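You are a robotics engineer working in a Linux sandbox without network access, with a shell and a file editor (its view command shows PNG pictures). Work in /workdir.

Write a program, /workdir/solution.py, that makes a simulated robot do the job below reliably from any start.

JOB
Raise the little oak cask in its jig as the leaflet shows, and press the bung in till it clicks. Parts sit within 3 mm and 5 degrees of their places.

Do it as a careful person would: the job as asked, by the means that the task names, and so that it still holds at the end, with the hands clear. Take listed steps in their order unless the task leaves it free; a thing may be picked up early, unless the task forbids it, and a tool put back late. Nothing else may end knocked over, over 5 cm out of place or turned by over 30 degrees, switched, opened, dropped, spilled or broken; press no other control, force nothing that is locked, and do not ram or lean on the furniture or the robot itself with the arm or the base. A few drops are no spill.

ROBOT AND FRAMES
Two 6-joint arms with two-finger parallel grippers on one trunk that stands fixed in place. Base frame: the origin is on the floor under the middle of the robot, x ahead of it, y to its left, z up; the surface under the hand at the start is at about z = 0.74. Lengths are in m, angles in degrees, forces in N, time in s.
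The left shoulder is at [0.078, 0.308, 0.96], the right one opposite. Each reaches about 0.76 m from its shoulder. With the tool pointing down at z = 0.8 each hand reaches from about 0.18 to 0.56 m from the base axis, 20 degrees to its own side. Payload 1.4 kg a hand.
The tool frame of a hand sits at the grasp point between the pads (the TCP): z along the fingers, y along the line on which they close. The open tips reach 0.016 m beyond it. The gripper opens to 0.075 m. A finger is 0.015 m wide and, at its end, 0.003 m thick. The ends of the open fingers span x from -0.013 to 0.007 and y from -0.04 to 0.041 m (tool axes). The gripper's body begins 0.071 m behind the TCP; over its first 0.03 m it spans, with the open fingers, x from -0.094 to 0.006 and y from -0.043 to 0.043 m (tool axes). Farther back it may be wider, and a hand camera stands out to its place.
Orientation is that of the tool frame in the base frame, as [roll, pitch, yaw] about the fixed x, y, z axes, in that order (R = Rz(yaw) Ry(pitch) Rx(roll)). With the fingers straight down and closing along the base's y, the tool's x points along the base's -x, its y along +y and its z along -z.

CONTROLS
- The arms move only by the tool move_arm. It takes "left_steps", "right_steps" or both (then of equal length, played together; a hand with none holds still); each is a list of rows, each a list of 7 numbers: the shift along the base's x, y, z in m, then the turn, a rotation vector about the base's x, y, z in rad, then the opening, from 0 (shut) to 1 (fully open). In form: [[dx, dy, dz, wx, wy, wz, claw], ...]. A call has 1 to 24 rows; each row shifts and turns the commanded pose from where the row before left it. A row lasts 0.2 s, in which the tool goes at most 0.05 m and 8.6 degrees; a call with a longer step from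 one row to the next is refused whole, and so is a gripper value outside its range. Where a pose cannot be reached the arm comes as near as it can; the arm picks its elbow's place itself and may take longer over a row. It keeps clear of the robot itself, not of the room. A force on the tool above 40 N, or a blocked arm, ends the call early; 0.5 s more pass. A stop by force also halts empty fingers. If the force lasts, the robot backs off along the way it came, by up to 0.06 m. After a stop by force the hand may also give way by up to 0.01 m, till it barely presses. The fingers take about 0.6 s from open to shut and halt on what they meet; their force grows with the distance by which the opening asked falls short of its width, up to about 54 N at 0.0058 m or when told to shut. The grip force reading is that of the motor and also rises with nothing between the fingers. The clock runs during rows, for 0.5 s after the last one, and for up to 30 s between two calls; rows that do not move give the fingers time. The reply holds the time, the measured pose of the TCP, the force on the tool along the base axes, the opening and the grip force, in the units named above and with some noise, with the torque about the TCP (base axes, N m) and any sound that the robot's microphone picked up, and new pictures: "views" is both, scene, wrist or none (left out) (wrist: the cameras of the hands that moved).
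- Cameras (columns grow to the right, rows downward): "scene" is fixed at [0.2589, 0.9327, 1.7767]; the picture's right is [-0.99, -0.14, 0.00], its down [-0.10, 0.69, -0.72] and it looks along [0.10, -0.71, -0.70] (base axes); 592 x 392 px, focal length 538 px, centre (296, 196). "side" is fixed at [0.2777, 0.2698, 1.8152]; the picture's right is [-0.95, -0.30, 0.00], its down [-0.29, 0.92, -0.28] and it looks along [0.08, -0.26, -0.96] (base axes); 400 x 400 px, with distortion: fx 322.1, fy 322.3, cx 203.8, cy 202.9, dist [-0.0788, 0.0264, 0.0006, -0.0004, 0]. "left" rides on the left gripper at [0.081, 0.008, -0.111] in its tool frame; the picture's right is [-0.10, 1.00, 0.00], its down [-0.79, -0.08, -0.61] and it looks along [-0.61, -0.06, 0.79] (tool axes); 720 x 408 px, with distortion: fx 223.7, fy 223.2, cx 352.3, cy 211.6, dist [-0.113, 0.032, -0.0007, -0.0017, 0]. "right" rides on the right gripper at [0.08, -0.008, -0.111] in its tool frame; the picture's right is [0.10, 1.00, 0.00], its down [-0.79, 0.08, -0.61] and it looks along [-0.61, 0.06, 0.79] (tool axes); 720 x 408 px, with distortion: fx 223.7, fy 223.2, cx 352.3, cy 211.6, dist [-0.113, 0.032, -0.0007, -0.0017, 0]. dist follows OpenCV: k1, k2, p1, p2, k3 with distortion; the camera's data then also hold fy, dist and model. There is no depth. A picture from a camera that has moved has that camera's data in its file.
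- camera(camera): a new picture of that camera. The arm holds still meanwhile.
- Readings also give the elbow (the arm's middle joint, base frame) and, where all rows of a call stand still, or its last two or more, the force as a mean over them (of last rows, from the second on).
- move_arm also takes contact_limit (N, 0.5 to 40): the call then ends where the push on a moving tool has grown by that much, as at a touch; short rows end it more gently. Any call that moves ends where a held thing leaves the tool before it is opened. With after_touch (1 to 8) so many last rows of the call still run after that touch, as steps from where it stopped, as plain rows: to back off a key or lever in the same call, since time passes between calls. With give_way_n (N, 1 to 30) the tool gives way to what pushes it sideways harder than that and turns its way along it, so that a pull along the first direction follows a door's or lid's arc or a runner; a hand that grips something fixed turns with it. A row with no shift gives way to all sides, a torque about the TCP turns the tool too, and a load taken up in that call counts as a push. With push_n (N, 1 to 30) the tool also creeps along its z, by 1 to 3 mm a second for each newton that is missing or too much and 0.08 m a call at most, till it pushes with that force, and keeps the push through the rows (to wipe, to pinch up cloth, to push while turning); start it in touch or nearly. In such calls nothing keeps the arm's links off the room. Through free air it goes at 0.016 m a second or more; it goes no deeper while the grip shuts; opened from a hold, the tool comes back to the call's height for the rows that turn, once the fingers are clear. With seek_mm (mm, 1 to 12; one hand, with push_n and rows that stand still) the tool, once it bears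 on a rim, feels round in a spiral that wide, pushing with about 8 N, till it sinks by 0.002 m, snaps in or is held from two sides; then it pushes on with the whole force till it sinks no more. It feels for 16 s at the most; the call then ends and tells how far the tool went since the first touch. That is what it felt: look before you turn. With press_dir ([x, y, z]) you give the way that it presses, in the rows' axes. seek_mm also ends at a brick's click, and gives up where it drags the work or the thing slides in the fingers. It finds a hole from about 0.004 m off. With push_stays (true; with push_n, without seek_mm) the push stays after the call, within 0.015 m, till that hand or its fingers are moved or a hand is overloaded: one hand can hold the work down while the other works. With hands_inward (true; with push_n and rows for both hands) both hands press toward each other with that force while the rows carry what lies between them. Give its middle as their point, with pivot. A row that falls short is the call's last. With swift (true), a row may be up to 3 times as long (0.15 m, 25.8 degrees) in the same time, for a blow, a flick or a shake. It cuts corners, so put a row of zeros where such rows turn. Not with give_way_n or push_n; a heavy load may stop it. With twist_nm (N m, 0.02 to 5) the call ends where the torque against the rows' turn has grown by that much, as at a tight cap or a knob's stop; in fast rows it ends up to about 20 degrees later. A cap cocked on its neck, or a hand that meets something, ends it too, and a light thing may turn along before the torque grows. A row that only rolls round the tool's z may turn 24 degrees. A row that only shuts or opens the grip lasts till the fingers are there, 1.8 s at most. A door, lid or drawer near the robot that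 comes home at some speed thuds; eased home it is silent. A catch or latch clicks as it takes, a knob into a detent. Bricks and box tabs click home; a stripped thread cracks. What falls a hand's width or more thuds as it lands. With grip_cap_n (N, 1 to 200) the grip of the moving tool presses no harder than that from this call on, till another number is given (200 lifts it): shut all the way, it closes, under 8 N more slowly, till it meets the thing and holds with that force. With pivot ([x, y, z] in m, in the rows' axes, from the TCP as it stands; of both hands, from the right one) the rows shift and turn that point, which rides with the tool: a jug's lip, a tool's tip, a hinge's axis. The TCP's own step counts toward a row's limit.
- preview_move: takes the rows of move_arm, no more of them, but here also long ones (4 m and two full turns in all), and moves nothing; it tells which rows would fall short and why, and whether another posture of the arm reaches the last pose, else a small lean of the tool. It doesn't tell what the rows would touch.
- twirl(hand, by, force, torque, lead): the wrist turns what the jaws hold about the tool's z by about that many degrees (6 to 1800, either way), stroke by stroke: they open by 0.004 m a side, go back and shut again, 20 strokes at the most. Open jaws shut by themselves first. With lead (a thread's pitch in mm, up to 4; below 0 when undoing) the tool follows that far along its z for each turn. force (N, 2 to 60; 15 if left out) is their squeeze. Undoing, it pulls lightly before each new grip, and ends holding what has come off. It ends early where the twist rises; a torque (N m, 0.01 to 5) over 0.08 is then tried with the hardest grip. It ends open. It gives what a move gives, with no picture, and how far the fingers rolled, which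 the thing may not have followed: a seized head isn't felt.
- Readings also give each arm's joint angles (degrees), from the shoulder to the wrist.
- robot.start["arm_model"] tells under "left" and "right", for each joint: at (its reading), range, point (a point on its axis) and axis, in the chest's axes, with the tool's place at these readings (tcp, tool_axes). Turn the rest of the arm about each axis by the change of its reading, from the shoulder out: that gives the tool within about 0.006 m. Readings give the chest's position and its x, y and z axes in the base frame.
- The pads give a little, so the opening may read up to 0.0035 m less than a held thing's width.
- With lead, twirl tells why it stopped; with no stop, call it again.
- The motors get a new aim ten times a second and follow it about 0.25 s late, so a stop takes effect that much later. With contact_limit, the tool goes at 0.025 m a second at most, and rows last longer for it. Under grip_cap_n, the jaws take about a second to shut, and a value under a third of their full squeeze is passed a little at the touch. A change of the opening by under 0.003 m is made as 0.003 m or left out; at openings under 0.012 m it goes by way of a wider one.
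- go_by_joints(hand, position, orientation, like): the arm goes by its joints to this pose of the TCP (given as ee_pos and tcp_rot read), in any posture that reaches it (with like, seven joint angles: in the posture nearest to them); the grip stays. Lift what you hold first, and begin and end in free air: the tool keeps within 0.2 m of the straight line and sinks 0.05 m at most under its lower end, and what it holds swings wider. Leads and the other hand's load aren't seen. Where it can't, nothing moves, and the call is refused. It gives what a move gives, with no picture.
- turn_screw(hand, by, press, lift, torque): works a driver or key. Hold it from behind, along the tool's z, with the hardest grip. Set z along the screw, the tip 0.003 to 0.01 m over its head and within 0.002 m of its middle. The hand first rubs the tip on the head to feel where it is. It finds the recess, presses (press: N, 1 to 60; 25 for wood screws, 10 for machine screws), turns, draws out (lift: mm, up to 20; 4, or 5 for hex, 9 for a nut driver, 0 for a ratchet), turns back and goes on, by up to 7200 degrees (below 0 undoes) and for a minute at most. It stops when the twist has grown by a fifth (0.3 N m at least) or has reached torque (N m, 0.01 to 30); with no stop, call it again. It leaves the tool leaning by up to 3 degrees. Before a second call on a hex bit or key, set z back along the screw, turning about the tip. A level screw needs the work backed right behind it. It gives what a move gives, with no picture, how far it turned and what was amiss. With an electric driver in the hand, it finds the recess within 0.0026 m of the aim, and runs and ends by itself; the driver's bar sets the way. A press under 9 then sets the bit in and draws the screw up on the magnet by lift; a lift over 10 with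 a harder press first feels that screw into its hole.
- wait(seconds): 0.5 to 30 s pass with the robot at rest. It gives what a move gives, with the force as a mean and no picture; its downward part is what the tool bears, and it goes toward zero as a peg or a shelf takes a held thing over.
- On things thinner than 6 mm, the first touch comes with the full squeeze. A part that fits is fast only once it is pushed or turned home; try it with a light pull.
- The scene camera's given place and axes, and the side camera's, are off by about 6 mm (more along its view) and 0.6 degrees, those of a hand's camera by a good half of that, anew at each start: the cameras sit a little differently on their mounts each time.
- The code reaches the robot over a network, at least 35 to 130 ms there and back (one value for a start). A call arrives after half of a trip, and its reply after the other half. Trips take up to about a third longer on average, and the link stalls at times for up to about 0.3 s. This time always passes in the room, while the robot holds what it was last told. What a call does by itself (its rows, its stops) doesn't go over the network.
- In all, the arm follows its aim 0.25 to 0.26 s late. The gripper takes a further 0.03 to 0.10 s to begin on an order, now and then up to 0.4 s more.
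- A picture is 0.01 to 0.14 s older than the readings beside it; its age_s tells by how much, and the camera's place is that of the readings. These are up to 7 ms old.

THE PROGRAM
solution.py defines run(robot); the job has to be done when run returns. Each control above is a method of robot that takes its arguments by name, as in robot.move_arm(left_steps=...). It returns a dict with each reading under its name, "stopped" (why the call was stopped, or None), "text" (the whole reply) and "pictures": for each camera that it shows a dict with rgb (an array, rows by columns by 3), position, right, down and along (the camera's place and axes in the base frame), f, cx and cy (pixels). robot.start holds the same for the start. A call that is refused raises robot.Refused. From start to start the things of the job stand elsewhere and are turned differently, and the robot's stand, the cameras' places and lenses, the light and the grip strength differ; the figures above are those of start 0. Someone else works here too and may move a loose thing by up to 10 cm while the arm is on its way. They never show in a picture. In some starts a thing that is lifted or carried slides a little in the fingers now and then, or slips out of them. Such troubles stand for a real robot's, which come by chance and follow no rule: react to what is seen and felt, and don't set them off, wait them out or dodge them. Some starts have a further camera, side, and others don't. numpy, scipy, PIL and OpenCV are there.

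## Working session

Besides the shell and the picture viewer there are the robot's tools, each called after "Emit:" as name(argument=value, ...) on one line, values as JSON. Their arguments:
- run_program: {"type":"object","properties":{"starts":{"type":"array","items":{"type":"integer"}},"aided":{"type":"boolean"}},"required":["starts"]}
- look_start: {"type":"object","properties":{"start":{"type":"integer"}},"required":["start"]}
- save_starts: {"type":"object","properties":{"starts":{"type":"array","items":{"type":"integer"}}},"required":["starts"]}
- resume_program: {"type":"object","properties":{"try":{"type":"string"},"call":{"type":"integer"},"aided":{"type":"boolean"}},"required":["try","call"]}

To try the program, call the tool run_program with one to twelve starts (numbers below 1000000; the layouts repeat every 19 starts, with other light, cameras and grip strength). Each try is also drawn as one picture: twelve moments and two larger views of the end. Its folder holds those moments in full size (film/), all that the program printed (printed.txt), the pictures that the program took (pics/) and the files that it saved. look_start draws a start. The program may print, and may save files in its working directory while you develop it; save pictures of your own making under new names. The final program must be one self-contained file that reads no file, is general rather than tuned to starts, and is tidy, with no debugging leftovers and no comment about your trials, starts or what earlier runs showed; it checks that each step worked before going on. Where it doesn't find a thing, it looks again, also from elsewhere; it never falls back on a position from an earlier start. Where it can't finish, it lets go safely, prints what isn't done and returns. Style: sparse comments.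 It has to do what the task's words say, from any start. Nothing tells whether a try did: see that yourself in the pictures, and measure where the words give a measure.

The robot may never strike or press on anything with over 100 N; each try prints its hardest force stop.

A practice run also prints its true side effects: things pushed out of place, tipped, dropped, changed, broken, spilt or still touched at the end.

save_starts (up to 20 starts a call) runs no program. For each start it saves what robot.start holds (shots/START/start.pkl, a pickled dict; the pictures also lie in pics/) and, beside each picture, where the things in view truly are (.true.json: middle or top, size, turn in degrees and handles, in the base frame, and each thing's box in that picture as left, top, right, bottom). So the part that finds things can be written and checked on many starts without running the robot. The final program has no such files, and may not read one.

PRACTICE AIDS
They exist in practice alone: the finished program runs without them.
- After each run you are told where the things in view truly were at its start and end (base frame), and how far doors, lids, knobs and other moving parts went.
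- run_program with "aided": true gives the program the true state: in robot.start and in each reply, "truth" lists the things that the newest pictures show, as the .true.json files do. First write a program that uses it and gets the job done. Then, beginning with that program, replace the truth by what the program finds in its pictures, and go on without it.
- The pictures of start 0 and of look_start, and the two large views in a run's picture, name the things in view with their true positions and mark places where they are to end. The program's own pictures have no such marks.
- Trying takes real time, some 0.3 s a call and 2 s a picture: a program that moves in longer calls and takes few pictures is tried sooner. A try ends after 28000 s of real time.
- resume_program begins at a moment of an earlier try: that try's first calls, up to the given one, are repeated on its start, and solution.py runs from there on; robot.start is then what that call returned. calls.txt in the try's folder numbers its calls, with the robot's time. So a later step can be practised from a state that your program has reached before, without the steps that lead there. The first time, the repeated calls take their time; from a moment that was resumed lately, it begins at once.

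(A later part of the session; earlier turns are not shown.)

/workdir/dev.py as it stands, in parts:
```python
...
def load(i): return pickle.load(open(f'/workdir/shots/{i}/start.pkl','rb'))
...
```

Emit:
run_program(starts=[100,101,102,103,104,105,106,107,108,109,110,111], aided=false)

```text
start 100: the program ran to its end; ended at 1289 s after 766 calls; force stops 0; side effects: none; picture: runs/033_start100/film.png
truly, at the start (base frame, m): small hoop middle [0.415, 0.14, 0.748], turned -97.0 degrees; large hoop middle [0.408, -0.242, 0.747], turned -90.0 degrees; large hoop middle [0.381, 0.295, 0.747], turned -98.0 degrees; small hoop middle [0.376, -0.389, 0.748], turned -92.0 degrees; cask bottom middle [0.393, 0.021, 0.757], turned -87.0 degrees; oak stave middle [0.508, 0.092, 0.818], turned -90.0 degrees; oak stave middle [0.508, 0.148, 0.818], turned -90.0 degrees; oak stave middle [0.508, 0.204, 0.818], turned -90.0 degrees; oak stave middle [0.508, 0.26, 0.818], turned -90.0 degrees; oak stave middle [0.508, 0.316, 0.818], turned -90.0 degrees; oak stave middle [0.508, -0.192, 0.818], turned -90.0 degrees; oak stave middle [0.508, -0.248, 0.818], turned -90.0 degrees; oak stave middle [0.508, -0.304, 0.818], turned -90.0 degrees; oak stave middle [0.508, -0.36, 0.818], turned -90.0 degrees; cask head middle [0.369, -0.108, 0.754], turned -90.0 degrees; bung middle [0.481, -0.413, 0.754], turned -107.0 degrees
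truly, at the end (base frame, m): small hoop middle [0.541, -0.05, 0.764], turned -88.0 degrees; large hoop middle [0.541, -0.05, 0.853], turned -69.0 degrees; large hoop middle [0.541, -0.05, 0.799], turned -150.0 degrees; small hoop middle [0.541, -0.05, 0.888], turned -53.0 degrees; cask bottom middle [0.542, -0.05, 0.769], turned -89.0 degrees; oak stave middle [0.567, -0.006, 0.826], turned 150.0 degrees; oak stave middle [0.491, -0.049, 0.826], turned -91.0 degrees; oak stave middle [0.533, -0.1, 0.826], turned -8.0 degrees; oak stave middle [0.503, -0.083, 0.826], turned -48.0 degrees; oak stave middle [0.589, -0.032, 0.826], turned 110.0 degrees; oak stave middle [0.533, 0.0, 0.826], turned -171.0 degrees; oak stave middle [0.503, -0.016, 0.826], turned -131.0 degrees; oak stave middle [0.567, -0.093, 0.826], turned 32.0 degrees; oak stave middle [0.589, -0.066, 0.826], turned 70.0 degrees; cask head middle [0.541, -0.05, 0.903], turned -90.0 degrees; bung middle [0.541, -0.05, 0.917], turned -100.0 degrees
The cask is raised, and the bung is home.

start 101: the program ran to its end; ended at 1384 s after 813 calls; force stops 0; side effects: none; picture: runs/033_start101/film.png
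truly, at the start (base frame, m): small hoop middle [0.418, 0.153, 0.748], turned -95.0 degrees; large hoop middle [0.416, -0.256, 0.747], turned -92.0 degrees; large hoop middle [0.418, 0.288, 0.747], turned -90.0 degrees; small hoop middle [0.396, -0.433, 0.748], turned -111.0 degrees; cask bottom middle [0.399, 0.025, 0.757], turned -95.0 degrees; oak stave middle [0.508, 0.092, 0.818], turned -90.0 degrees; oak stave middle [0.508, 0.148, 0.818], turned -90.0 degrees; oak stave middle [0.508, 0.204, 0.818], turned -90.0 degrees; oak stave middle [0.508, 0.26, 0.818], turned -90.0 degrees; oak stave middle [0.508, 0.316, 0.818], turned -90.0 degrees; oak stave middle [0.508, -0.192, 0.818], turned -90.0 degrees; oak stave middle [0.508, -0.248, 0.818], turned -90.0 degrees; oak stave middle [0.508, -0.304, 0.818], turned -90.0 degrees; oak stave middle [0.508, -0.36, 0.818], turned -90.0 degrees; cask head middle [0.38, -0.107, 0.754], turned -85.0 degrees; bung middle [0.507, -0.443, 0.754], turned -112.0 degrees
truly, at the end (base frame, m): small hoop middle [0.541, -0.05, 0.764], turned -88.0 degrees; large hoop middle [0.542, -0.05, 0.853], turned -73.0 degrees; large hoop middle [0.542, -0.05, 0.799], turned -151.0 degrees; small hoop middle [0.542, -0.05, 0.888], turned -62.0 degrees; cask bottom middle [0.542, -0.05, 0.769], turned -92.0 degrees; oak stave middle [0.568, -0.006, 0.826], turned 150.0 degrees; oak stave middle [0.491, -0.049, 0.826], turned -92.0 degrees; oak stave middle [0.534, -0.101, 0.826], turned -8.0 degrees; oak stave middle [0.503, -0.083, 0.826], turned -49.0 degrees; oak stave middle [0.59, -0.033, 0.826], turned 110.0 degrees; oak stave middle [0.534, 0.0, 0.826], turned -171.0 degrees; oak stave middle [0.503, -0.017, 0.826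], turned -132.0 degrees; oak stave middle [0.568, -0.094, 0.826], turned 31.0 degrees; oak stave middle [0.59, -0.067, 0.826], turned 71.0 degrees; cask head middle [0.541, -0.049, 0.903], turned -89.0 degrees; bung middle [0.541, -0.049, 0.917], turned -69.0 degrees
Setback with the foot hoop: it has been moved.
Setback with the bottom: stopped in row 8 (right hand): the held thing left the tool; the commanded pose is now the measured one.
Setback with the stave at 300 degrees: stopped in row 8 (right hand): the held thing left the tool; the commanded pose is now the measured one.
The cask is raised, and the bung is home.

start 102: the program ran to its end; ended at 1521 s after 878 calls; force stops 0; side effects: none; picture: runs/033_start102/film.png
truly, at the start (base frame, m): small hoop middle [0.416, 0.178, 0.748], turned -89.0 degrees; large hoop middle [0.373, -0.261, 0.747], turned -90.0 degrees; large hoop middle [0.395, 0.323, 0.747], turned -90.0 degrees; small hoop middle [0.385, -0.417, 0.748], turned -70.0 degrees; cask bottom middle [0.437, 0.06, 0.757], turned -94.0 degrees; oak stave middle [0.508, 0.092, 0.818], turned -90.0 degrees; oak stave middle [0.508, 0.148, 0.818], turned -90.0 degrees; oak stave middle [0.508, 0.204, 0.818], turned -90.0 degrees; oak stave middle [0.508, 0.26, 0.818], turned -90.0 degrees; oak stave middle [0.508, 0.316, 0.818], turned -90.0 degrees; oak stave middle [0.508, -0.192, 0.818], turned -90.0 degrees; oak stave middle [0.508, -0.248, 0.818], turned -90.0 degrees; oak stave middle [0.508, -0.304, 0.818], turned -90.0 degrees; oak stave middle [0.508, -0.36, 0.818], turned -90.0 degrees; cask head middle [0.424, -0.12, 0.754], turned -90.0 degrees; bung middle [0.523, -0.454, 0.754], turned -72.0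 degrees
truly, at the end (base frame, m): small hoop middle [0.541, -0.049, 0.764], turned -89.0 degrees; large hoop middle [0.541, -0.049, 0.853], turned -72.0 degrees; large hoop middle [0.541, -0.049, 0.799], turned -140.0 degrees; small hoop middle [0.541, -0.049, 0.888], turned -20.0 degrees; cask bottom middle [0.541, -0.05, 0.769], turned -90.0 degrees; oak stave middle [0.567, -0.005, 0.826], turned 150.0 degrees; oak stave middle [0.49, -0.049, 0.826], turned -90.0 degrees; oak stave middle [0.533, -0.1, 0.826], turned -8.0 degrees; oak stave middle [0.503, -0.083, 0.826], turned -48.0 degrees; oak stave middle [0.589, -0.032, 0.826], turned 110.0 degrees; oak stave middle [0.533, 0.001, 0.826], turned -171.0 degrees; oak stave middle [0.503, -0.016, 0.826], turned -131.0 degrees; oak stave middle [0.567, -0.093, 0.826], turned 31.0 degrees; oak stave middle [0.589, -0.066, 0.826], turned 70.0 degrees; cask head middle [0.54, -0.048, 0.903], turned -86.0 degrees; bung middle [0.54, -0.048, 0.917], turned -26.0 degrees
Setback with the stave at 220 degrees: stopped in row 6 (left hand): the held thing left the tool; the commanded pose is now the measured one.
Setback with the stave at 220 degrees: stopped in row 6 (left hand): the held thing left the tool; the commanded pose is now the measured one.
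Setback with the stave at 220 degrees: the fingers do not get to their place.
The cask is raised, and the bung is home.

start 103: the program ran to its end; ended at 1886 s after 1057 calls; force stops 0; side effects: none; picture: runs/033_start103/film.png
truly, at the start (base frame, m): small hoop middle [0.398, 0.167, 0.748], turned -97.0 degrees; large hoop middle [0.394, -0.239, 0.747], turned -94.0 degrees; large hoop middle [0.395, 0.339, 0.747], turned -96.0 degrees; small hoop middle [0.404, -0.379, 0.748], turned -89.0 degrees; cask bottom middle [0.436, 0.021, 0.757], turned -85.0 degrees; oak stave middle [0.508, 0.092, 0.818], turned -90.0 degrees; oak stave middle [0.508, 0.148, 0.818], turned -90.0 degrees; oak stave middle [0.508, 0.204, 0.818], turned -90.0 degrees; oak stave middle [0.508, 0.26, 0.818], turned -90.0 degrees; oak stave middle [0.508, 0.316, 0.818], turned -90.0 degrees; oak stave middle [0.508, -0.192, 0.818], turned -90.0 degrees; oak stave middle [0.508, -0.248, 0.818], turned -90.0 degrees; oak stave middle [0.508, -0.304, 0.818], turned -90.0 degrees; oak stave middle [0.508, -0.36, 0.818], turned -90.0 degrees; cask head middle [0.396, -0.101, 0.754], turned -82.0 degrees; bung middle [0.521, -0.479, 0.754], turned -76.0 degrees
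truly, at the end (base frame, m): small hoop middle [0.541, -0.05, 0.764], turned -98.0 degrees; large hoop middle [0.541, -0.05, 0.853], turned -52.0 degrees; large hoop middle [0.542, -0.05, 0.799], turned -160.0 degrees; small hoop middle [0.542, -0.05, 0.888], turned -41.0 degrees; cask bottom middle [0.541, -0.05, 0.769], turned -95.0 degrees; oak stave middle [0.567, -0.006, 0.826], turned 150.0 degrees; oak stave middle [0.491, -0.05, 0.826], turned -91.0 degrees; oak stave middle [0.533, -0.1, 0.826], turned -11.0 degrees; oak stave middle [0.503, -0.083, 0.826], turned -50.0 degrees; oak stave middle [0.589, -0.032, 0.826], turned 111.0 degrees; oak stave middle [0.503, -0.017, 0.826], turned -130.0 degrees; oak stave middle [0.533, 0.0, 0.826], turned -170.0 degrees; oak stave middle [0.567, -0.094, 0.826], turned 31.0 degrees; oak stave middle [0.589, -0.067, 0.826], turned 71.0 degrees; cask head middle [0.543, -0.05, 0.903], turned -73.0 degrees; bung middle [0.543, -0.052, 0.923], turned -16.0 degrees
Setback with the bottom: it has been moved.
Setback with the chest hoop: stopped in row 6 (right hand): the held thing left the tool; the commanded pose is now the measured one.
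Setback with the chest hoop: stopped in row 7 (right hand): the held thing left the tool; the commanded pose is now the measured one.
Setback with the chest hoop: stopped in row 6 (right hand): the held thing left the tool; the commanded pose is now the measured one.
Setback with the chest hoop: stopped in row 7 (right hand): the held thing left the tool; the commanded pose is now the measured one.
Setback with the chest hoop: stopped in row 2 (right hand): the held thing left the tool; the commanded pose is now the measured one.
Setback with the top hoop: it is jammed, or barely in the fingers.
Setback with the top hoop: stopped in row 6 (right hand): the held thing left the tool; the commanded pose is now the measured one.
Setback with the top hoop: stopped in row 7 (right hand): the held thing left the tool; the commanded pose is now the measured one.
Setback with the top hoop: stopped in row 7 (right hand): the held thing left the tool; the commanded pose is now the measured one.
Setback with the bung: a pose was out of reach.
Stopped: the bung does not sit in its place. Not done: bung.

start 104: the program ran to its end; ended at 1417 s after 833 calls; force stops 0; side effects: none; picture: runs/033_start104/film.png
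truly, at the start (base frame, m): small hoop middle [0.423, 0.141, 0.748], turned -84.0 degrees; large hoop middle [0.41, -0.257, 0.747], turned -89.0 degrees; large hoop middle [0.403, 0.316, 0.747], turned -108.0 degrees; small hoop middle [0.378, -0.44, 0.748], turned -85.0 degrees; cask bottom middle [0.373, 0.02, 0.757], turned -89.0 degrees; oak stave middle [0.508, 0.092, 0.818], turned -90.0 degrees; oak stave middle [0.508, 0.148, 0.818], turned -90.0 degrees; oak stave middle [0.508, 0.204, 0.818], turned -90.0 degrees; oak stave middle [0.508, 0.26, 0.818], turned -90.0 degrees; oak stave middle [0.508, 0.316, 0.818], turned -90.0 degrees; oak stave middle [0.508, -0.192, 0.818], turned -90.0 degrees; oak stave middle [0.508, -0.248, 0.818], turned -90.0 degrees; oak stave middle [0.508, -0.304, 0.818], turned -90.0 degrees; oak stave middle [0.508, -0.36, 0.818], turned -90.0 degrees; cask head middle [0.424, -0.121, 0.754], turned -90.0 degrees; bung middle [0.49, -0.464, 0.754], turned -100.0 degrees
truly, at the end (base frame, m): small hoop middle [0.541, -0.05, 0.764], turned -132.0 degrees; large hoop middle [0.541, -0.051, 0.853], turned -69.0 degrees; large hoop middle [0.541, -0.05, 0.799], turned -157.0 degrees; small hoop middle [0.541, -0.051, 0.888], turned -32.0 degrees; cask bottom middle [0.54, -0.051, 0.769], turned -92.0 degrees; oak stave middle [0.567, -0.006, 0.826], turned 150.0 degrees; oak stave middle [0.49, -0.05, 0.826], turned -90.0 degrees; oak stave middle [0.532, -0.1, 0.826], turned -10.0 degrees; oak stave middle [0.502, -0.083, 0.826], turned -50.0 degrees; oak stave middle [0.589, -0.033, 0.826], turned 110.0 degrees; oak stave middle [0.533, 0.0, 0.826], turned -171.0 degrees; oak stave middle [0.502, -0.018, 0.826],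 turned -130.0 degrees; oak stave middle [0.568, -0.094, 0.826], turned 31.0 degrees; oak stave middle [0.589, -0.067, 0.826], turned 71.0 degrees; cask head middle [0.541, -0.05, 0.903], turned -88.0 degrees; bung middle [0.541, -0.05, 0.917], turned -47.0 degrees
The cask is raised, and the bung is home.

start 105: the program ran to its end; ended at 1647 s after 937 calls; force stops 0; side effects: none; picture: runs/033_start105/film.png
truly, at the start (base frame, m): small hoop middle [0.386, 0.148, 0.748], turned -88.0 degrees; large hoop middle [0.378, -0.252, 0.747], turned -90.0 degrees; large hoop middle [0.406, 0.324, 0.747], turned -78.0 degrees; small hoop middle [0.402, -0.388, 0.748], turned -89.0 degrees; cask bottom middle [0.418, 0.031, 0.757], turned -90.0 degrees; oak stave middle [0.508, 0.092, 0.818], turned -90.0 degrees; oak stave middle [0.508, 0.148, 0.818], turned -90.0 degrees; oak stave middle [0.508, 0.204, 0.818], turned -90.0 degrees; oak stave middle [0.508, 0.26, 0.818], turned -90.0 degrees; oak stave middle [0.508, 0.316, 0.818], turned -90.0 degrees; oak stave middle [0.508, -0.192, 0.818], turned -90.0 degrees; oak stave middle [0.508, -0.248, 0.818], turned -90.0 degrees; oak stave middle [0.508, -0.304, 0.818], turned -90.0 degrees; oak stave middle [0.508, -0.36, 0.818], turned -90.0 degrees; cask head middle [0.377, -0.104, 0.754], turned -84.0 degrees; bung middle [0.521, -0.416, 0.754], turned -96.0 degrees
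truly, at the end (base frame, m): small hoop middle [0.541, -0.05, 0.764], turned -79.0 degrees; large hoop middle [0.541, -0.049, 0.853], turned -63.0 degrees; large hoop middle [0.541, -0.05, 0.799], turned -128.0 degrees; small hoop middle [0.541, -0.049, 0.888], turned -47.0 degrees; cask bottom middle [0.541, -0.05, 0.769], turned -87.0 degrees; oak stave middle [0.491, -0.05, 0.826], turned -90.0 degrees; oak stave middle [0.502, -0.083, 0.826], turned -50.0 degrees; oak stave middle [0.533, -0.1, 0.826], turned -9.0 degrees; oak stave middle [0.567, -0.006, 0.826], turned 150.0 degrees; oak stave middle [0.589, -0.032, 0.826], turned 110.0 degrees; oak stave middle [0.532, 0.0, 0.826], turned -171.0 degrees; oak stave middle [0.502, -0.017, 0.826], turned -129.0 degrees; oak stave middle [0.567, -0.093, 0.826], turned 31.0 degrees; oak stave middle [0.589, -0.067, 0.826], turned 71.0 degrees; cask head middle [0.542, -0.049, 0.903], turned -97.0 degrees; bung middle [0.54, -0.05, 0.923], turned 4.0 degrees
Stopped: the bung does not sit in its place. Not done: bung.

start 106: the program ran to its end; ended at 1458 s after 867 calls; force stops 0; side effects: none; picture: runs/033_start106/film.png
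truly, at the start (base frame, m): small hoop middle [0.369, 0.142, 0.748], turned -88.0 degrees; large hoop middle [0.41, -0.251, 0.747], turned -97.0 degrees; large hoop middle [0.397, 0.298, 0.747], turned -88.0 degrees; small hoop middle [0.409, -0.425, 0.748], turned -109.0 degrees; cask bottom middle [0.429, 0.014, 0.757], turned -99.0 degrees; oak stave middle [0.508, 0.092, 0.818], turned -90.0 degrees; oak stave middle [0.508, 0.148, 0.818], turned -90.0 degrees; oak stave middle [0.508, 0.204, 0.818], turned -90.0 degrees; oak stave middle [0.508, 0.26, 0.818], turned -90.0 degrees; oak stave middle [0.508, 0.316, 0.818], turned -90.0 degrees; oak stave middle [0.508, -0.192, 0.818], turned -90.0 degrees; oak stave middle [0.508, -0.248, 0.818], turned -90.0 degrees; oak stave middle [0.508, -0.304, 0.818], turned -90.0 degrees; oak stave middle [0.508, -0.36, 0.818], turned -90.0 degrees; cask head middle [0.391, -0.11, 0.754], turned -93.0 degrees; bung middle [0.563, -0.369, 0.754], turned -70.0 degrees
truly, at the end (base frame, m): small hoop middle [0.542, -0.05, 0.764], turned -80.0 degrees; large hoop middle [0.542, -0.05, 0.853], turned -83.0 degrees; large hoop middle [0.542, -0.051, 0.799], turned -150.0 degrees; small hoop middle [0.542, -0.05, 0.888], turned -67.0 degrees; cask bottom middle [0.542, -0.05, 0.769], turned -95.0 degrees; oak stave middle [0.491, -0.051, 0.826], turned -90.0 degrees; oak stave middle [0.503, -0.083, 0.826], turned -50.0 degrees; oak stave middle [0.534, -0.1, 0.826], turned -10.0 degrees; oak stave middle [0.567, -0.006, 0.826], turned 151.0 degrees; oak stave middle [0.59, -0.032, 0.826], turned 112.0 degrees; oak stave middle [0.533, 0.0, 0.826], turned -169.0 degrees; oak stave middle [0.503, -0.018, 0.826],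 turned -130.0 degrees; oak stave middle [0.569, -0.093, 0.826], turned 32.0 degrees; oak stave middle [0.591, -0.066, 0.826], turned 72.0 degrees; cask head middle [0.543, -0.049, 0.903], turned -96.0 degrees; bung middle [0.543, -0.049, 0.917], turned -39.0 degrees
The cask is raised, and the bung is home.

start 107: the program ran to its end; ended at 1356 s after 814 calls; force stops 0; side effects: none; picture: runs/033_start107/film.png
truly, at the start (base frame, m): small hoop middle [0.426, 0.154, 0.748], turned -91.0 degrees; large hoop middle [0.395, -0.259, 0.747], turned -88.0 degrees; large hoop middle [0.385, 0.292, 0.747], turned -100.0 degrees; small hoop middle [0.383, -0.414, 0.748], turned -79.0 degrees; cask bottom middle [0.409, 0.015, 0.757], turned -67.0 degrees; oak stave middle [0.508, 0.092, 0.818], turned -90.0 degrees; oak stave middle [0.508, 0.148, 0.818], turned -90.0 degrees; oak stave middle [0.508, 0.204, 0.818], turned -90.0 degrees; oak stave middle [0.508, 0.26, 0.818], turned -90.0 degrees; oak stave middle [0.508, 0.316, 0.818], turned -90.0 degrees; oak stave middle [0.508, -0.192, 0.818], turned -90.0 degrees; oak stave middle [0.508, -0.248, 0.818], turned -90.0 degrees; oak stave middle [0.508, -0.304, 0.818], turned -90.0 degrees; oak stave middle [0.508, -0.36, 0.818], turned -90.0 degrees; cask head middle [0.383, -0.122, 0.754], turned -90.0 degrees; bung middle [0.595, -0.442, 0.754], turned -89.0 degrees
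truly, at the end (base frame, m): small hoop middle [0.541, -0.05, 0.764], turned -133.0 degrees; large hoop middle [0.542, -0.05, 0.853], turned -68.0 degrees; large hoop middle [0.542, -0.05, 0.799], turned -151.0 degrees; small hoop middle [0.542, -0.05, 0.888], turned -30.0 degrees; cask bottom middle [0.541, -0.05, 0.77], turned -91.0 degrees; oak stave middle [0.491, -0.048, 0.826], turned -92.0 degrees; oak stave middle [0.534, -0.101, 0.826], turned -8.0 degrees; oak stave middle [0.504, -0.084, 0.826], turned -48.0 degrees; oak stave middle [0.568, -0.006, 0.826], turned 149.0 degrees; oak stave middle [0.59, -0.033, 0.826], turned 110.0 degrees; oak stave middle [0.534, 0.001, 0.826], turned -171.0 degrees; oak stave middle [0.504, -0.016, 0.826], turned -132.0 degrees; oak stave middle [0.568, -0.094, 0.826], turned 31.0 degrees; oak stave middle [0.59, -0.067, 0.826], turned 71.0 degrees; cask head middle [0.543, -0.051, 0.903], turned -90.0 degrees; bung middle [0.543, -0.051, 0.917], turned -39.0 degrees
The cask is raised, and the bung is home.

start 108: the program ran to its end; ended at 1343 s after 803 calls; force stops 0; side effects: none; picture: runs/033_start108/film.png
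truly, at the start (base frame, m): small hoop middle [0.393, 0.171, 0.748], turned -95.0 degrees; large hoop middle [0.406, -0.252, 0.747], turned -97.0 degrees; large hoop middle [0.388, 0.315, 0.747], turned -79.0 degrees; small hoop middle [0.411, -0.451, 0.748], turned -111.0 degrees; cask bottom middle [0.424, 0.036, 0.757], turned -115.0 degrees; oak stave middle [0.508, 0.092, 0.818], turned -90.0 degrees; oak stave middle [0.508, 0.148, 0.818], turned -90.0 degrees; oak stave middle [0.508, 0.204, 0.818], turned -90.0 degrees; oak stave middle [0.508, 0.26, 0.818], turned -90.0 degrees; oak stave middle [0.508, 0.316, 0.818], turned -90.0 degrees; oak stave middle [0.508, -0.192, 0.818], turned -90.0 degrees; oak stave middle [0.508, -0.248, 0.818], turned -90.0 degrees; oak stave middle [0.508, -0.304, 0.818], turned -90.0 degrees; oak stave middle [0.508, -0.36, 0.818], turned -90.0 degrees; cask head middle [0.378, -0.108, 0.754], turned -84.0 degrees; bung middle [0.541, -0.464, 0.754], turned -92.0 degrees
truly, at the end (base frame, m): small hoop middle [0.541, -0.05, 0.764], turned -136.0 degrees; large hoop middle [0.542, -0.05, 0.853], turned -82.0 degrees; large hoop middle [0.542, -0.05, 0.799], turned -135.0 degrees; small hoop middle [0.542, -0.05, 0.888], turned -69.0 degrees; cask bottom middle [0.542, -0.05, 0.769], turned -86.0 degrees; oak stave middle [0.491, -0.049, 0.826], turned -91.0 degrees; oak stave middle [0.504, -0.084, 0.826], turned -49.0 degrees; oak stave middle [0.535, -0.101, 0.826], turned -8.0 degrees; oak stave middle [0.568, -0.006, 0.826], turned 150.0 degrees; oak stave middle [0.59, -0.032, 0.826], turned 110.0 degrees; oak stave middle [0.534, 0.0, 0.826], turned -171.0 degrees; oak stave middle [0.503, -0.016, 0.826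], turned -131.0 degrees; oak stave middle [0.569, -0.094, 0.826], turned 32.0 degrees; oak stave middle [0.59, -0.067, 0.826], turned 71.0 degrees; cask head middle [0.54, -0.051, 0.903], turned -82.0 degrees; bung middle [0.54, -0.051, 0.917], turned -47.0 degrees
The cask is raised, and the bung is home.

start 109: the program ran to its end; ended at 1353 s after 745 calls; force stops 0; side effects: none; picture: runs/033_start109/film.png
truly, at the start (base frame, m): small hoop middle [0.39, 0.143, 0.748], turned -78.0 degrees; large hoop middle [0.395, -0.261, 0.747], turned -94.0 degrees; large hoop middle [0.387, 0.342, 0.747], turned -92.0 degrees; small hoop middle [0.417, -0.431, 0.748], turned -101.0 degrees; cask bottom middle [0.383, 0.019, 0.757], turned -89.0 degrees; oak stave middle [0.508, 0.092, 0.818], turned -90.0 degrees; oak stave middle [0.508, 0.148, 0.818], turned -90.0 degrees; oak stave middle [0.508, 0.204, 0.818], turned -90.0 degrees; oak stave middle [0.508, 0.26, 0.818], turned -90.0 degrees; oak stave middle [0.508, 0.316, 0.818], turned -90.0 degrees; oak stave middle [0.508, -0.192, 0.818], turned -90.0 degrees; oak stave middle [0.508, -0.248, 0.818], turned -90.0 degrees; oak stave middle [0.508, -0.304, 0.818], turned -90.0 degrees; oak stave middle [0.508, -0.36, 0.818], turned -90.0 degrees; cask head middle [0.386, -0.094, 0.754], turned -91.0 degrees; bung middle [0.516, -0.446, 0.754], turned -115.0 degrees
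truly, at the end (base frame, m): small hoop middle [0.541, -0.05, 0.764], turned -126.0 degrees; large hoop middle [0.542, -0.05, 0.853], turned -70.0 degrees; large hoop middle [0.541, -0.05, 0.799], turned -161.0 degrees; small hoop middle [0.542, -0.05, 0.888], turned -53.0 degrees; cask bottom middle [0.541, -0.05, 0.769], turned -91.0 degrees; oak stave middle [0.49, -0.048, 0.826], turned -92.0 degrees; oak stave middle [0.503, -0.083, 0.826], turned -50.0 degrees; oak stave middle [0.533, -0.1, 0.826], turned -9.0 degrees; oak stave middle [0.568, -0.006, 0.826], turned 150.0 degrees; oak stave middle [0.59, -0.033, 0.826], turned 110.0 degrees; oak stave middle [0.534, 0.0, 0.826], turned -171.0 degrees; oak stave middle [0.503, -0.016, 0.826], turned -131.0 degrees; oak stave middle [0.567, -0.093, 0.826], turned 31.0 degrees; oak stave middle [0.589, -0.067, 0.826], turned 70.0 degrees; cask head middle [0.541, -0.049, 0.903], turned -90.0 degrees; bung middle [0.541, -0.049, 0.917], turned -69.0 degrees
The cask is raised, and the bung is home.

start 110: the program ran to its end; ended at 1373 s after 771 calls; force stops 0; side effects: none; picture: runs/033_start110/film.png
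truly, at the start (base frame, m): small hoop middle [0.368, 0.131, 0.748], turned -90.0 degrees; large hoop middle [0.398, -0.25, 0.747], turned -90.0 degrees; large hoop middle [0.401, 0.293, 0.747], turned -93.0 degrees; small hoop middle [0.406, -0.427, 0.748], turned -81.0 degrees; cask bottom middle [0.433, 0.012, 0.757], turned -94.0 degrees; oak stave middle [0.508, 0.092, 0.818], turned -90.0 degrees; oak stave middle [0.508, 0.148, 0.818], turned -90.0 degrees; oak stave middle [0.508, 0.204, 0.818], turned -90.0 degrees; oak stave middle [0.508, 0.26, 0.818], turned -90.0 degrees; oak stave middle [0.508, 0.316, 0.818], turned -90.0 degrees; oak stave middle [0.508, -0.192, 0.818], turned -90.0 degrees; oak stave middle [0.508, -0.248, 0.818], turned -90.0 degrees; oak stave middle [0.508, -0.304, 0.818], turned -90.0 degrees; oak stave middle [0.508, -0.36, 0.818], turned -90.0 degrees; cask head middle [0.409, -0.113, 0.754], turned -100.0 degrees; bung middle [0.534, -0.457, 0.754], turned -91.0 degrees
truly, at the end (base frame, m): small hoop middle [0.541, -0.05, 0.764], turned -81.0 degrees; large hoop middle [0.541, -0.049, 0.853], turned -70.0 degrees; large hoop middle [0.541, -0.05, 0.799], turned -143.0 degrees; small hoop middle [0.541, -0.049, 0.888], turned -34.0 degrees; cask bottom middle [0.542, -0.05, 0.769], turned -91.0 degrees; oak stave middle [0.504, -0.084, 0.826], turned -47.0 degrees; oak stave middle [0.535, -0.1, 0.826], turned -7.0 degrees; oak stave middle [0.491, -0.049, 0.826], turned -90.0 degrees; oak stave middle [0.566, -0.005, 0.826], turned 150.0 degrees; oak stave middle [0.589, -0.031, 0.826], turned 111.0 degrees; oak stave middle [0.532, 0.001, 0.826], turned -170.0 degrees; oak stave middle [0.503, -0.016, 0.826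], turned -130.0 degrees; oak stave middle [0.568, -0.093, 0.826], turned 32.0 degrees; oak stave middle [0.59, -0.065, 0.826], turned 72.0 degrees; cask head middle [0.543, -0.05, 0.903], turned -104.0 degrees; bung middle [0.543, -0.05, 0.917], turned -35.0 degrees
Setback with the bung: it has been moved.
The cask is raised, and the bung is home.

start 111: the program ran to its end; ended at 1412 s after 828 calls; force stops 0; side effects: none; picture: runs/033_start111/film.png
truly, at the start (base frame, m): small hoop middle [0.407, 0.151, 0.748], turned -81.0 degrees; large hoop middle [0.415, -0.249, 0.747], turned -87.0 degrees; large hoop middle [0.401, 0.306, 0.747], turned -82.0 degrees; small hoop middle [0.386, -0.4, 0.748], turned -110.0 degrees; cask bottom middle [0.419, 0.018, 0.757], turned -95.0 degrees; oak stave middle [0.508, 0.092, 0.818], turned -90.0 degrees; oak stave middle [0.508, 0.148, 0.818], turned -90.0 degrees; oak stave middle [0.508, 0.204, 0.818], turned -90.0 degrees; oak stave middle [0.508, 0.26, 0.818], turned -90.0 degrees; oak stave middle [0.508, 0.316, 0.818], turned -90.0 degrees; oak stave middle [0.508, -0.192, 0.818], turned -90.0 degrees; oak stave middle [0.508, -0.248, 0.818], turned -90.0 degrees; oak stave middle [0.508, -0.304, 0.818], turned -90.0 degrees; oak stave middle [0.508, -0.36, 0.818], turned -90.0 degrees; cask head middle [0.414, -0.105, 0.754], turned -78.0 degrees; bung middle [0.502, -0.473, 0.754], turned -112.0 degrees
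truly, at the end (base frame, m): small hoop middle [0.541, -0.05, 0.764], turned -81.0 degrees; large hoop middle [0.542, -0.05, 0.853], turned -77.0 degrees; large hoop middle [0.542, -0.05, 0.799], turned -135.0 degrees; small hoop middle [0.542, -0.05, 0.888], turned -61.0 degrees; cask bottom middle [0.542, -0.05, 0.769], turned -88.0 degrees; oak stave middle [0.491, -0.049, 0.826], turned -91.0 degrees; oak stave middle [0.504, -0.085, 0.826], turned -48.0 degrees; oak stave middle [0.535, -0.101, 0.826], turned -8.0 degrees; oak stave middle [0.567, -0.006, 0.826], turned 150.0 degrees; oak stave middle [0.59, -0.032, 0.826], turned 111.0 degrees; oak stave middle [0.503, -0.017, 0.826], turned -131.0 degrees; oak stave middle [0.534, 0.0, 0.826], turned -170.0 degrees; oak stave middle [0.568, -0.094, 0.826], turned 32.0 degrees; oak stave middle [0.59, -0.067, 0.826], turned 71.0 degrees; cask head middle [0.541, -0.051, 0.903], turned -82.0 degrees; bung middle [0.542, -0.051, 0.917], turned -62.0 degrees
The cask is raised, and the bung is home.
```

```bash
cd /workdir; ls runs/033_start105 | head; ls runs/033_start105/pics | wc -l; wc runs/033_start105/calls.txt; tail -n 130 runs/033_start105/calls.txt | cut -c1-220 | head -5; ls runs/033_start105/pics | sort -n | tail -40 | tr '\n' ' '
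```

```text
calls.txt
film
film.png
pics
printed.txt
solution.py
554
  937  3748 19953 runs/033_start105/calls.txt
808 1434.0 s move_arm
809 1434.8 s move_arm
810 1436.6 s move_arm
811 1437.8 s move_arm
812 1439.0 s move_arm
926_right.json 926_right.png 932_right.json 932_right.png 942_right.json 942_right.png 946_right.json 946_right.png 949_right.json 949_right.png 954_left.json 954_left.png 956_left.json 956_left.png 959_left.json 959_left.png 963_left.json 963_left.png 966_left.json 966_left.png 968_left.json 968_left.png 972_left.json 972_left.png 976_left.json 976_left.png 979_left.json 979_left.png 981_left.json 981_left.png 985_left.json 985_left.png 989_left.json 989_left.png 991_left.json 991_left.png 995_left.json 995_left.png 997_left.json 997_left.png 
```

```bash
cd /workdir && cat mont.py | head -30; ls runs/033_start105/pics/*.png | xargs -n1 basename | sort -n | tail -48 | tr '\n' ' '; echo; ls runs/033_start103/pics/*.png | xargs -n1 basename | sort -n | tail -60 | tr '\n' ' '; cat runs/033_start105/pics/949_right.json | head -c 700
```

```text
import sys,cv2,numpy as np
# mont.py out cols scale [crop x0,y0,x1,y1] files...
out,cols,sc=sys.argv[1],int(sys.argv[2]),float(sys.argv[3]);fs=sys.argv[4:];crop=None
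rot=False
if fs[0]=='rot': rot=True;fs=fs[1:]
if ',' in fs[0]: crop=list(map(int,fs[0].split(',')));fs=fs[1:]
ims=[]
for f in fs:
    im=cv2.imread(f)
    if crop: im=im[crop[1]:crop[3],crop[0]:crop[2]]
    if rot: im=im[::-1,::-1]
    im=cv2.resize(im,None,fx=sc,fy=sc,interpolation=cv2.INTER_CUBIC if sc>1 else cv2.INTER_AREA)
    cv2.putText(im,f.split('/')[-1][:-4],(3,14),0,0.5,(0,255,255),1)
    ims.append(im)
h=max(i.shape[0] for i in ims);w=max(i.shape[1] for i in ims)
ims=[cv2.copyMakeBorder(i,0,h-i.shape[0],0,w-i.shape[1],0) for i in ims]
while len(ims)%cols: ims.append(ims[0]*0)
cv2.imwrite(out,np.vstack([np.hstack(ims[k:k+cols]) for k in range(0,len(ims),cols)]))
797_right.png 800_right.png 802_right.png 807_right.png 810_right.png 811_right.png 818_right.png 822_right.png 824_right.png 826_right.png 828_right.png 832_right.png 837_right.png 842_right.png 846_right.png 847_right.png 852_right.png 853_right.png 861_right.png 869_right.png 875_right.png 889_right.png 903_right.png 915_right.png 919_right.png 921_right.png 922_right.png 924_right.png 926_right.png 932_right.png 942_right.png 946_right.png 949_right.png 954_left.png 956_left.png 959_left.png 963_left.png 966_left.png 968_left.png 972_left.png 976_left.png 979_left.png 981_left.png 985_left.png 989_left.png 991_left.png 995_left.png 997_left.png 
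874_right.png 881_right.png 882_right.png 890_right.png 899_right.png 900_right.png 908_right.png 916_right.png 917_right.png 925_right.png 929_right.png 931_right.png 933_right.png 935_right.png 940_right.png 944_right.png 946_right.png 954_right.png 956_right.png 957_right.png 963_right.png 967_right.png 970_right.png 972_right.png 974_right.png 977_right.png 982_right.png 986_right.png 987_right.png 990_right.png 991_right.png 997_right.png 1006_right.png 1012_right.png 1026_right.png 1030_right.png 1031_right.png 1039_right.png 1040_right.png 1048_right.png 1050_right.png 1056_right.png 1069_right.png 1073_right.png 1075_right.png 1080_left.png 1082_left.png 1084_left.png 1088_left.png 1091_left.png 1093_left.png 1095_left.png 1099_left.png 1102_left.png 1104_left.png 1107_left.png 1109_left.png 1114_left.png 1118_right.png 1120_right.png {"position": [0.4132, -0.1052, 1.0389], "right": [-0.4199, 0.9071, -0.0286], "down": [0.2456, 0.1439, 0.9587], "along": [0.8737, 0.3956, -0.2832], "f": 223.7, "cx": 352.3, "cy": 211.6, "fy": 223.2, "dist": [-0.113, 0.032, -0.0007, -0.0017, 0], "model": "radial", "age_s": 0.015}
```

View /workdir/runs/033_start105/film.png

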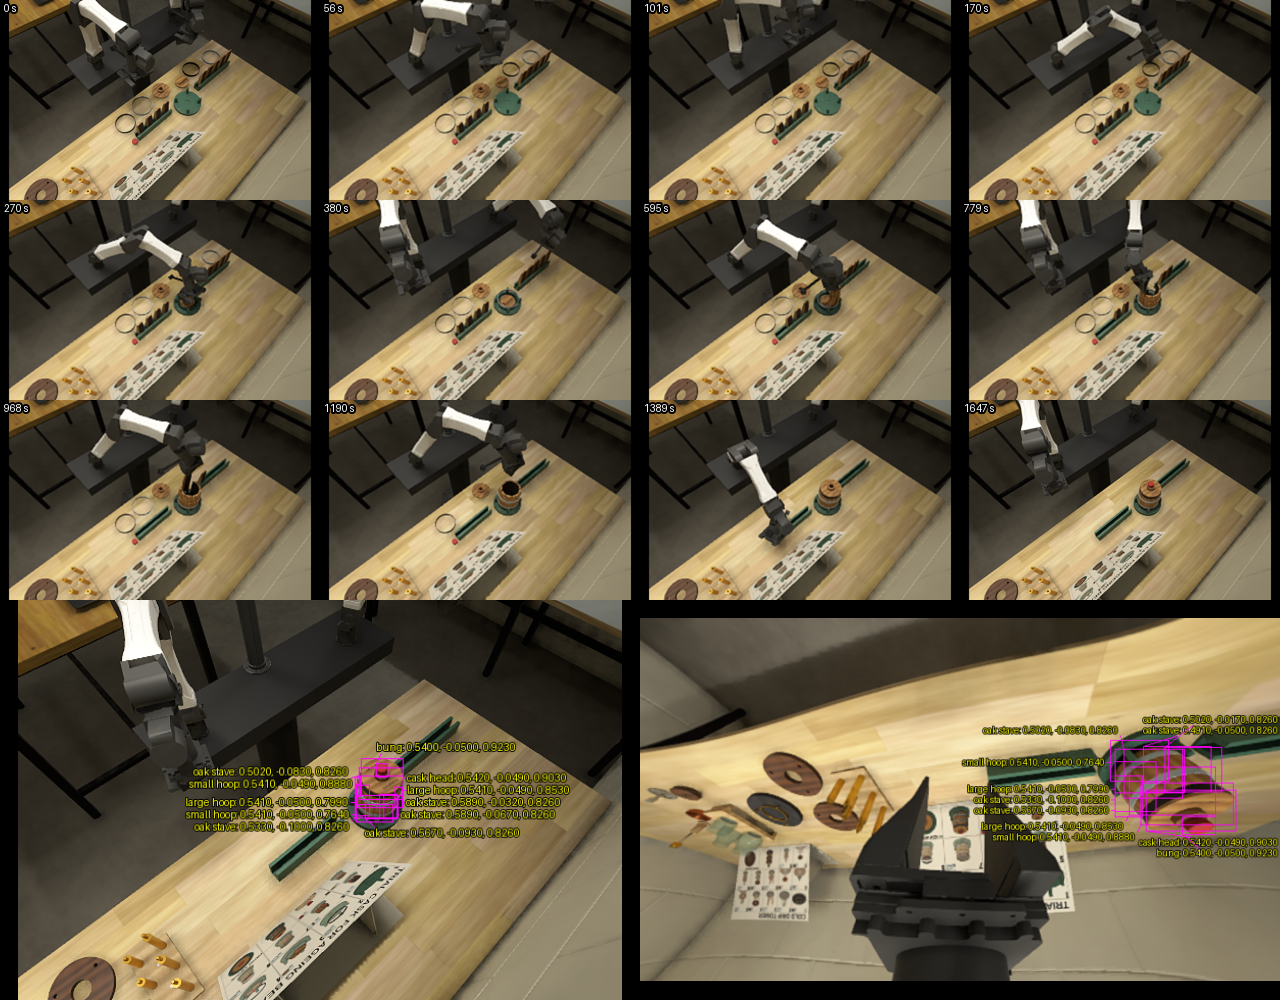

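```bash
cd /workdir && p=runs/033_start105/pics; python3 mont.py v/a.png 4 1.7 rot 270,130,450,290 $(for n in 847 852 853 861 869 875 889 903 915 919 921 922 924 926 932 942; do echo $p/${n}_right.png; done); python3 - <<'E'
import json
for n in (847,852,853,861,869,875,889,903,915,919,921,922,924,926,932,942,946,949):
    j=json.load(open(f'/workdir/runs/033_start105/pics/{n}_right.json'));print(n,j['position'],j['along'])
E
```

```text
847 [0.4335, -0.1284, 1.018] [0.7759, 0.5296, -0.3426]
852 [0.4341, -0.1278, 1.0141] [0.7739, 0.5274, -0.3507]
853 [0.4341, -0.1278, 1.0141] [0.7739, 0.5274, -0.3506]
861 [0.4364, -0.1269, 1.0098] [0.7672, 0.5358, -0.3526]
869 [0.4377, -0.1273, 1.0116] [0.7681, 0.5365, -0.3496]
875 [0.4385, -0.1263, 1.0007] [0.7577, 0.5333, -0.3763]
889 [0.441, -0.1252, 0.9971] [0.7569, 0.5322, -0.3793]
903 [0.4386, -0.1257, 0.9903] [0.7747, 0.5354, -0.3364]
915 [0.4396, -0.1261, 0.9907] [0.773, 0.539, -0.3346]
919 [0.4334, -0.1322, 0.9916] [0.7809, 0.5454, -0.3048]
921 [0.4235, -0.1339, 0.9879] [0.8137, 0.5338, -0.2303]
922 [0.4235, -0.1339, 0.9879] [0.8141, 0.5334, -0.2299]
924 [0.4143, -0.1371, 0.9732] [0.8372, 0.5343, -0.1167]
926 [0.4062, -0.1407, 0.9597] [0.845, 0.5348, 0.0017]
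932 [0.4154, -0.1357, 0.943] [0.8435, 0.5371, -0.0004]
942 [0.4189, -0.1336, 0.9402] [0.8417, 0.5397, 0.0153]
946 [0.4159, -0.1351, 0.9687] [0.8417, 0.5399, -0.0086]
949 [0.4132, -0.1052, 1.0389] [0.8737, 0.3956, -0.2832]
```

View /workdir/v/a.png

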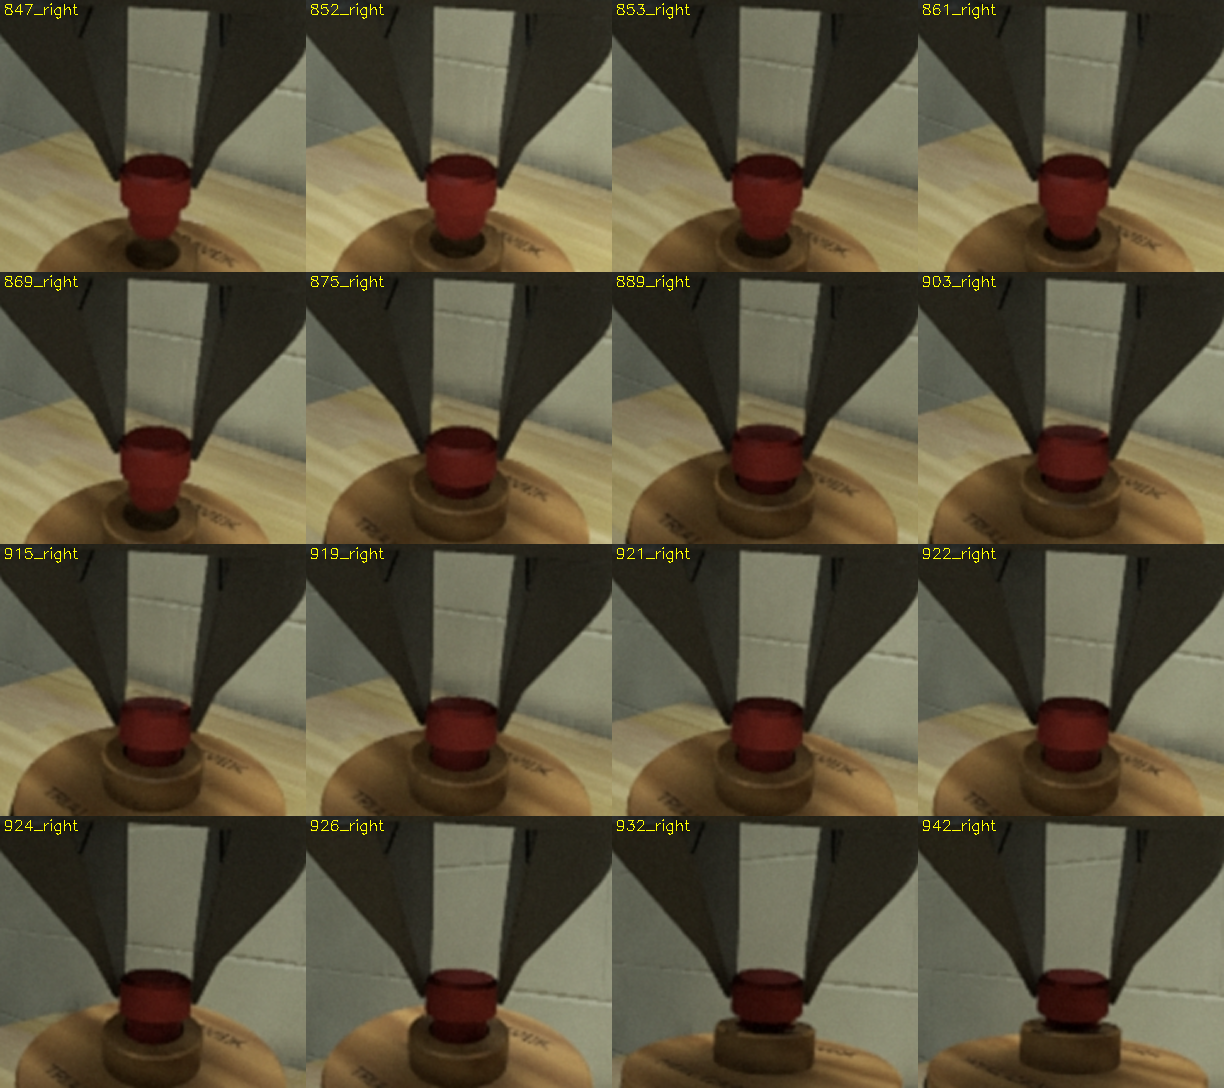

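```bash
cd /workdir && for d in runs/029_* runs/030_*; do echo "$d: $(grep -c ' press ' $d/notes.txt) $(grep ' press ' $d/notes.txt | awk '{printf "%s ", $3}' | sed 's/2 4 6 8/./g; s/6 8 10 12 14/../g')  | $(grep ' plan .* bung' $d/notes.txt | tail -1 | cut -d' ' -f3,4,6-12)"; done; grep -A40 'STEP 16' runs/030_start22/notes.txt | cut -c1-200; cat exp/bung.py; cat press.py
```

```text
runs/029_start19: 10 . .. 16   | 0.04507 right [ 489.7 -468.2] lean 34 [ 0.
runs/029_start20: 10 . .. 16   | 0.0445 right [ 504.9 -460.3] lean 34 [ 
runs/029_start21: 10 . .. 16   | 0.07045 right [ 483.9 -408.3] lean 34 [ 
runs/029_start23: 11 . .. 16 18   | 0.045 right [ 631.2 -428.6] lean 34 [ 
runs/029_start24: 11 . .. 16 18   | 0.06188 right [ 477.  -416.3] lean 32 [
runs/029_start25: 11 . .. 16 18   | 0.04449 right [ 502.2 -444.5] lean 34 [ 
runs/029_start26: 10 . .. 16   | 0.04507 right [ 522.2 -456.4] lean 34 [ 
runs/029_start28: 14 . . .. 16   | 0.04479 right [ 492.9 -465. ] lean 34 [
runs/029_start34: 14 . . .. 16   | 0.048 right [ 530.2 -457.3] lean 34 [ 0.
runs/029_start35: 10 . .. 16   | 0.04464 right [ 498.2 -473.6] lean 34 [ 
runs/029_start36: 0   | 0.494 right [ 549.2 -336.5] lean 32 [ 0.
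runs/029_start37: 10 . .. 16   | 0.04456 right [ 547.3 -465. ] lean 34 [
runs/030_start22: 12 . .. 16 18 20   | 0.04465 right [ 585.8 -471.2] lean 34 [ 
runs/030_start27: 9 . ..   | 0.04486 right [ 514.7 -483.3] lean 34 [ 
runs/030_start29: 10 . .. 16   | 0.1112 right [ 519.1 -422.5] lean 32 [ 0.
runs/030_start30: 10 . .. 16   | 0.06366 right [ 566.7 -373.2] lean 34 [ -0.
runs/030_start31: 0   | 
runs/030_start32: 10 . .. 16   | 0.05917 right [ 542.5 -460.2] lean 34 [ 
runs/030_start33: 10 . .. 16   | 0.0446 right [ 510.8 -445. ] lean 34 [
runs/030_start36: 11 . .. 16 18   | 0.5416 right [ 548.  -336.9] lean 32 [
runs/030_start45: 11 . .. 16 18   | 0.04452 right [ 520.7 -457.6] lean 34 [ 
runs/030_start48: 10 . .. 16   | 0.1101 right [ 519.6 -423.3] lean 32 [ 
runs/030_start49: 10 . .. 16   | 0.06344 right [ 567.5 -371.5] lean 34 [ -0.
runs/030_start55: 10 . .. 16   | 0.5261 right [ 548.1 -336.5] lean 32 [ 0.
724 STEP 16 ('bung',) 186
724 plan 0.04465 right bung [ 585.8 -471.2] lean 34 [  -0.   -0. -100.]
733 grip bung [ 1.3  0.   1.1 -0.   0.2 -0. ] 0.0264
735 held bung 1 45 0.0264 [  -0.1   -3.7   35.2 -107.7  107.8   32.6]
736 way [0.] [0. 0. 0.] [0. 0. 0.] [0. 0. 0.] [64.7 61.5 57.9]
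739 held bung 1 49 0.0264 [   0.    -3.9   35.3 -107.8  108.    32.7]
743 stair 22 [ 0.2 -0.2 -0.3 -1.3 -0.3 -0.5] 0.9773
752 stair 16 [-0.2 -0.2  0.3 -1.6 -0.4 -0.8] 0.8949
753 press 2 [-0.8, -0.5, 1.3] [533.6 -51.9 949.6] [28.2 40.8 58.  47.9 90.6  2. ] 
754 press 4 [-1.1, -0.1, 2.3] [534.6 -51.8 945.9] [28.2 41.2 58.  47.5 90.6  1.9] 
755 press 6 [-3.6, -1.6, 4.1] [534.9 -51.7 944.1] [28.3 41.5 58.  47.5 90.7  1.9] 
756 press 8 [-5.3, -2.2, 5.3] [534.9 -51.4 939.8] [28.3 42.1 57.7 47.7 90.6  1.9] 
758 bung [-0.1  1.2  4.3 -2.8 -0.3 -0.8] 0.8979 0.9451 [-1.6  0.8  0.2]
760 press 6 [-5.1, -3.0, 4.5] [535.1 -50.8 941.6] [28.3 42.1 57.7 47.7 90.6  1.9] 
761 press 8 [-4.6, -1.8, 6.4] [534.9 -50.8 940.9] [28.3 42.1 57.7 47.7 90.6  1.9] 
762 press 10 [-3.2, -0.9, 9.2] [535.2 -50.9 940. ] [28.3 42.3 57.5 47.8 90.6  1.9] 
763 press 12 [-2.8, -2.1, 12.0] [535.4 -51.5 938.7] [28.2 42.5 57.5 47.9 90.6  1.9] 
764 press 14 [0.1, 0.3, 16.0] [535.4 -51.3 937.6] [28.2 42.7 57.3 48.  90.6  1.9] 
765 press 16 [-2.5, -1.6, 17.6] [534.6 -51.8 936.5] [28.2 42.8 57.3 48.2 90.6  1.9] 
766 press 18 [-2.7, -0.6, 19.2] [534.4 -51.7 935.5] [28.3 42.9 57.4 48.2 90.6  1.9] 
767 press 20 [-2.8, -1.2, 20.6] [532.8 -52.8 930.2] [28.3 43.3 57.5 48.5 90.6  1.9] snap
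772 let go bung 0.9524 42 [-0.1  0.1  0.   0.  -0.  -0. ]
SEATS['head']=0;STAIRS['head']=[(48,[2,2,5],1),(17,[1,1,3],2)]
PARTS['bung']=('bung',across((0,0,28),12,50,26.4,15,(30,)))
def steps(self):
    yield self.survey,()
    yield self.attempt,(self.lay,'head')
    yield self.attempt,(self.stop,'bung')
    yield self.park,(self.right,)
Cooper.steps=steps
from see import *
np.set_printoptions(precision=1,suppress=True,linewidth=250)
for r in sys.argv[1:]:
    S,L,N=shots(r);job=state(r,0);hand=job.right;aim=hand.aim;a=[n[0] for n in N if n[1]=='STEP' and n[2]==17][0]
    for i,(k,rep) in enumerate(L):
        if 'right_steps' not in k: continue
        g=[]
        for row in k['right_steps']: aim=nudge(aim,np.array(row[:6]));g.append(gap(hand.reading(rep),aim)/spread(1,1))
        if i>a and (abs(g[-1][2])>30 or rep['stopped']): print(i+1,'%.1f'%(rep['time_s']-L[i-1][1]['time_s']),len(g),g[0],g[-1],rep['right_ft_force'],np.array(rep['right_ee_pos'])*1000,rep['stopped'] and rep['stopped'][:16])
        if rep['stopped']: aim=hand.reading(rep)
```

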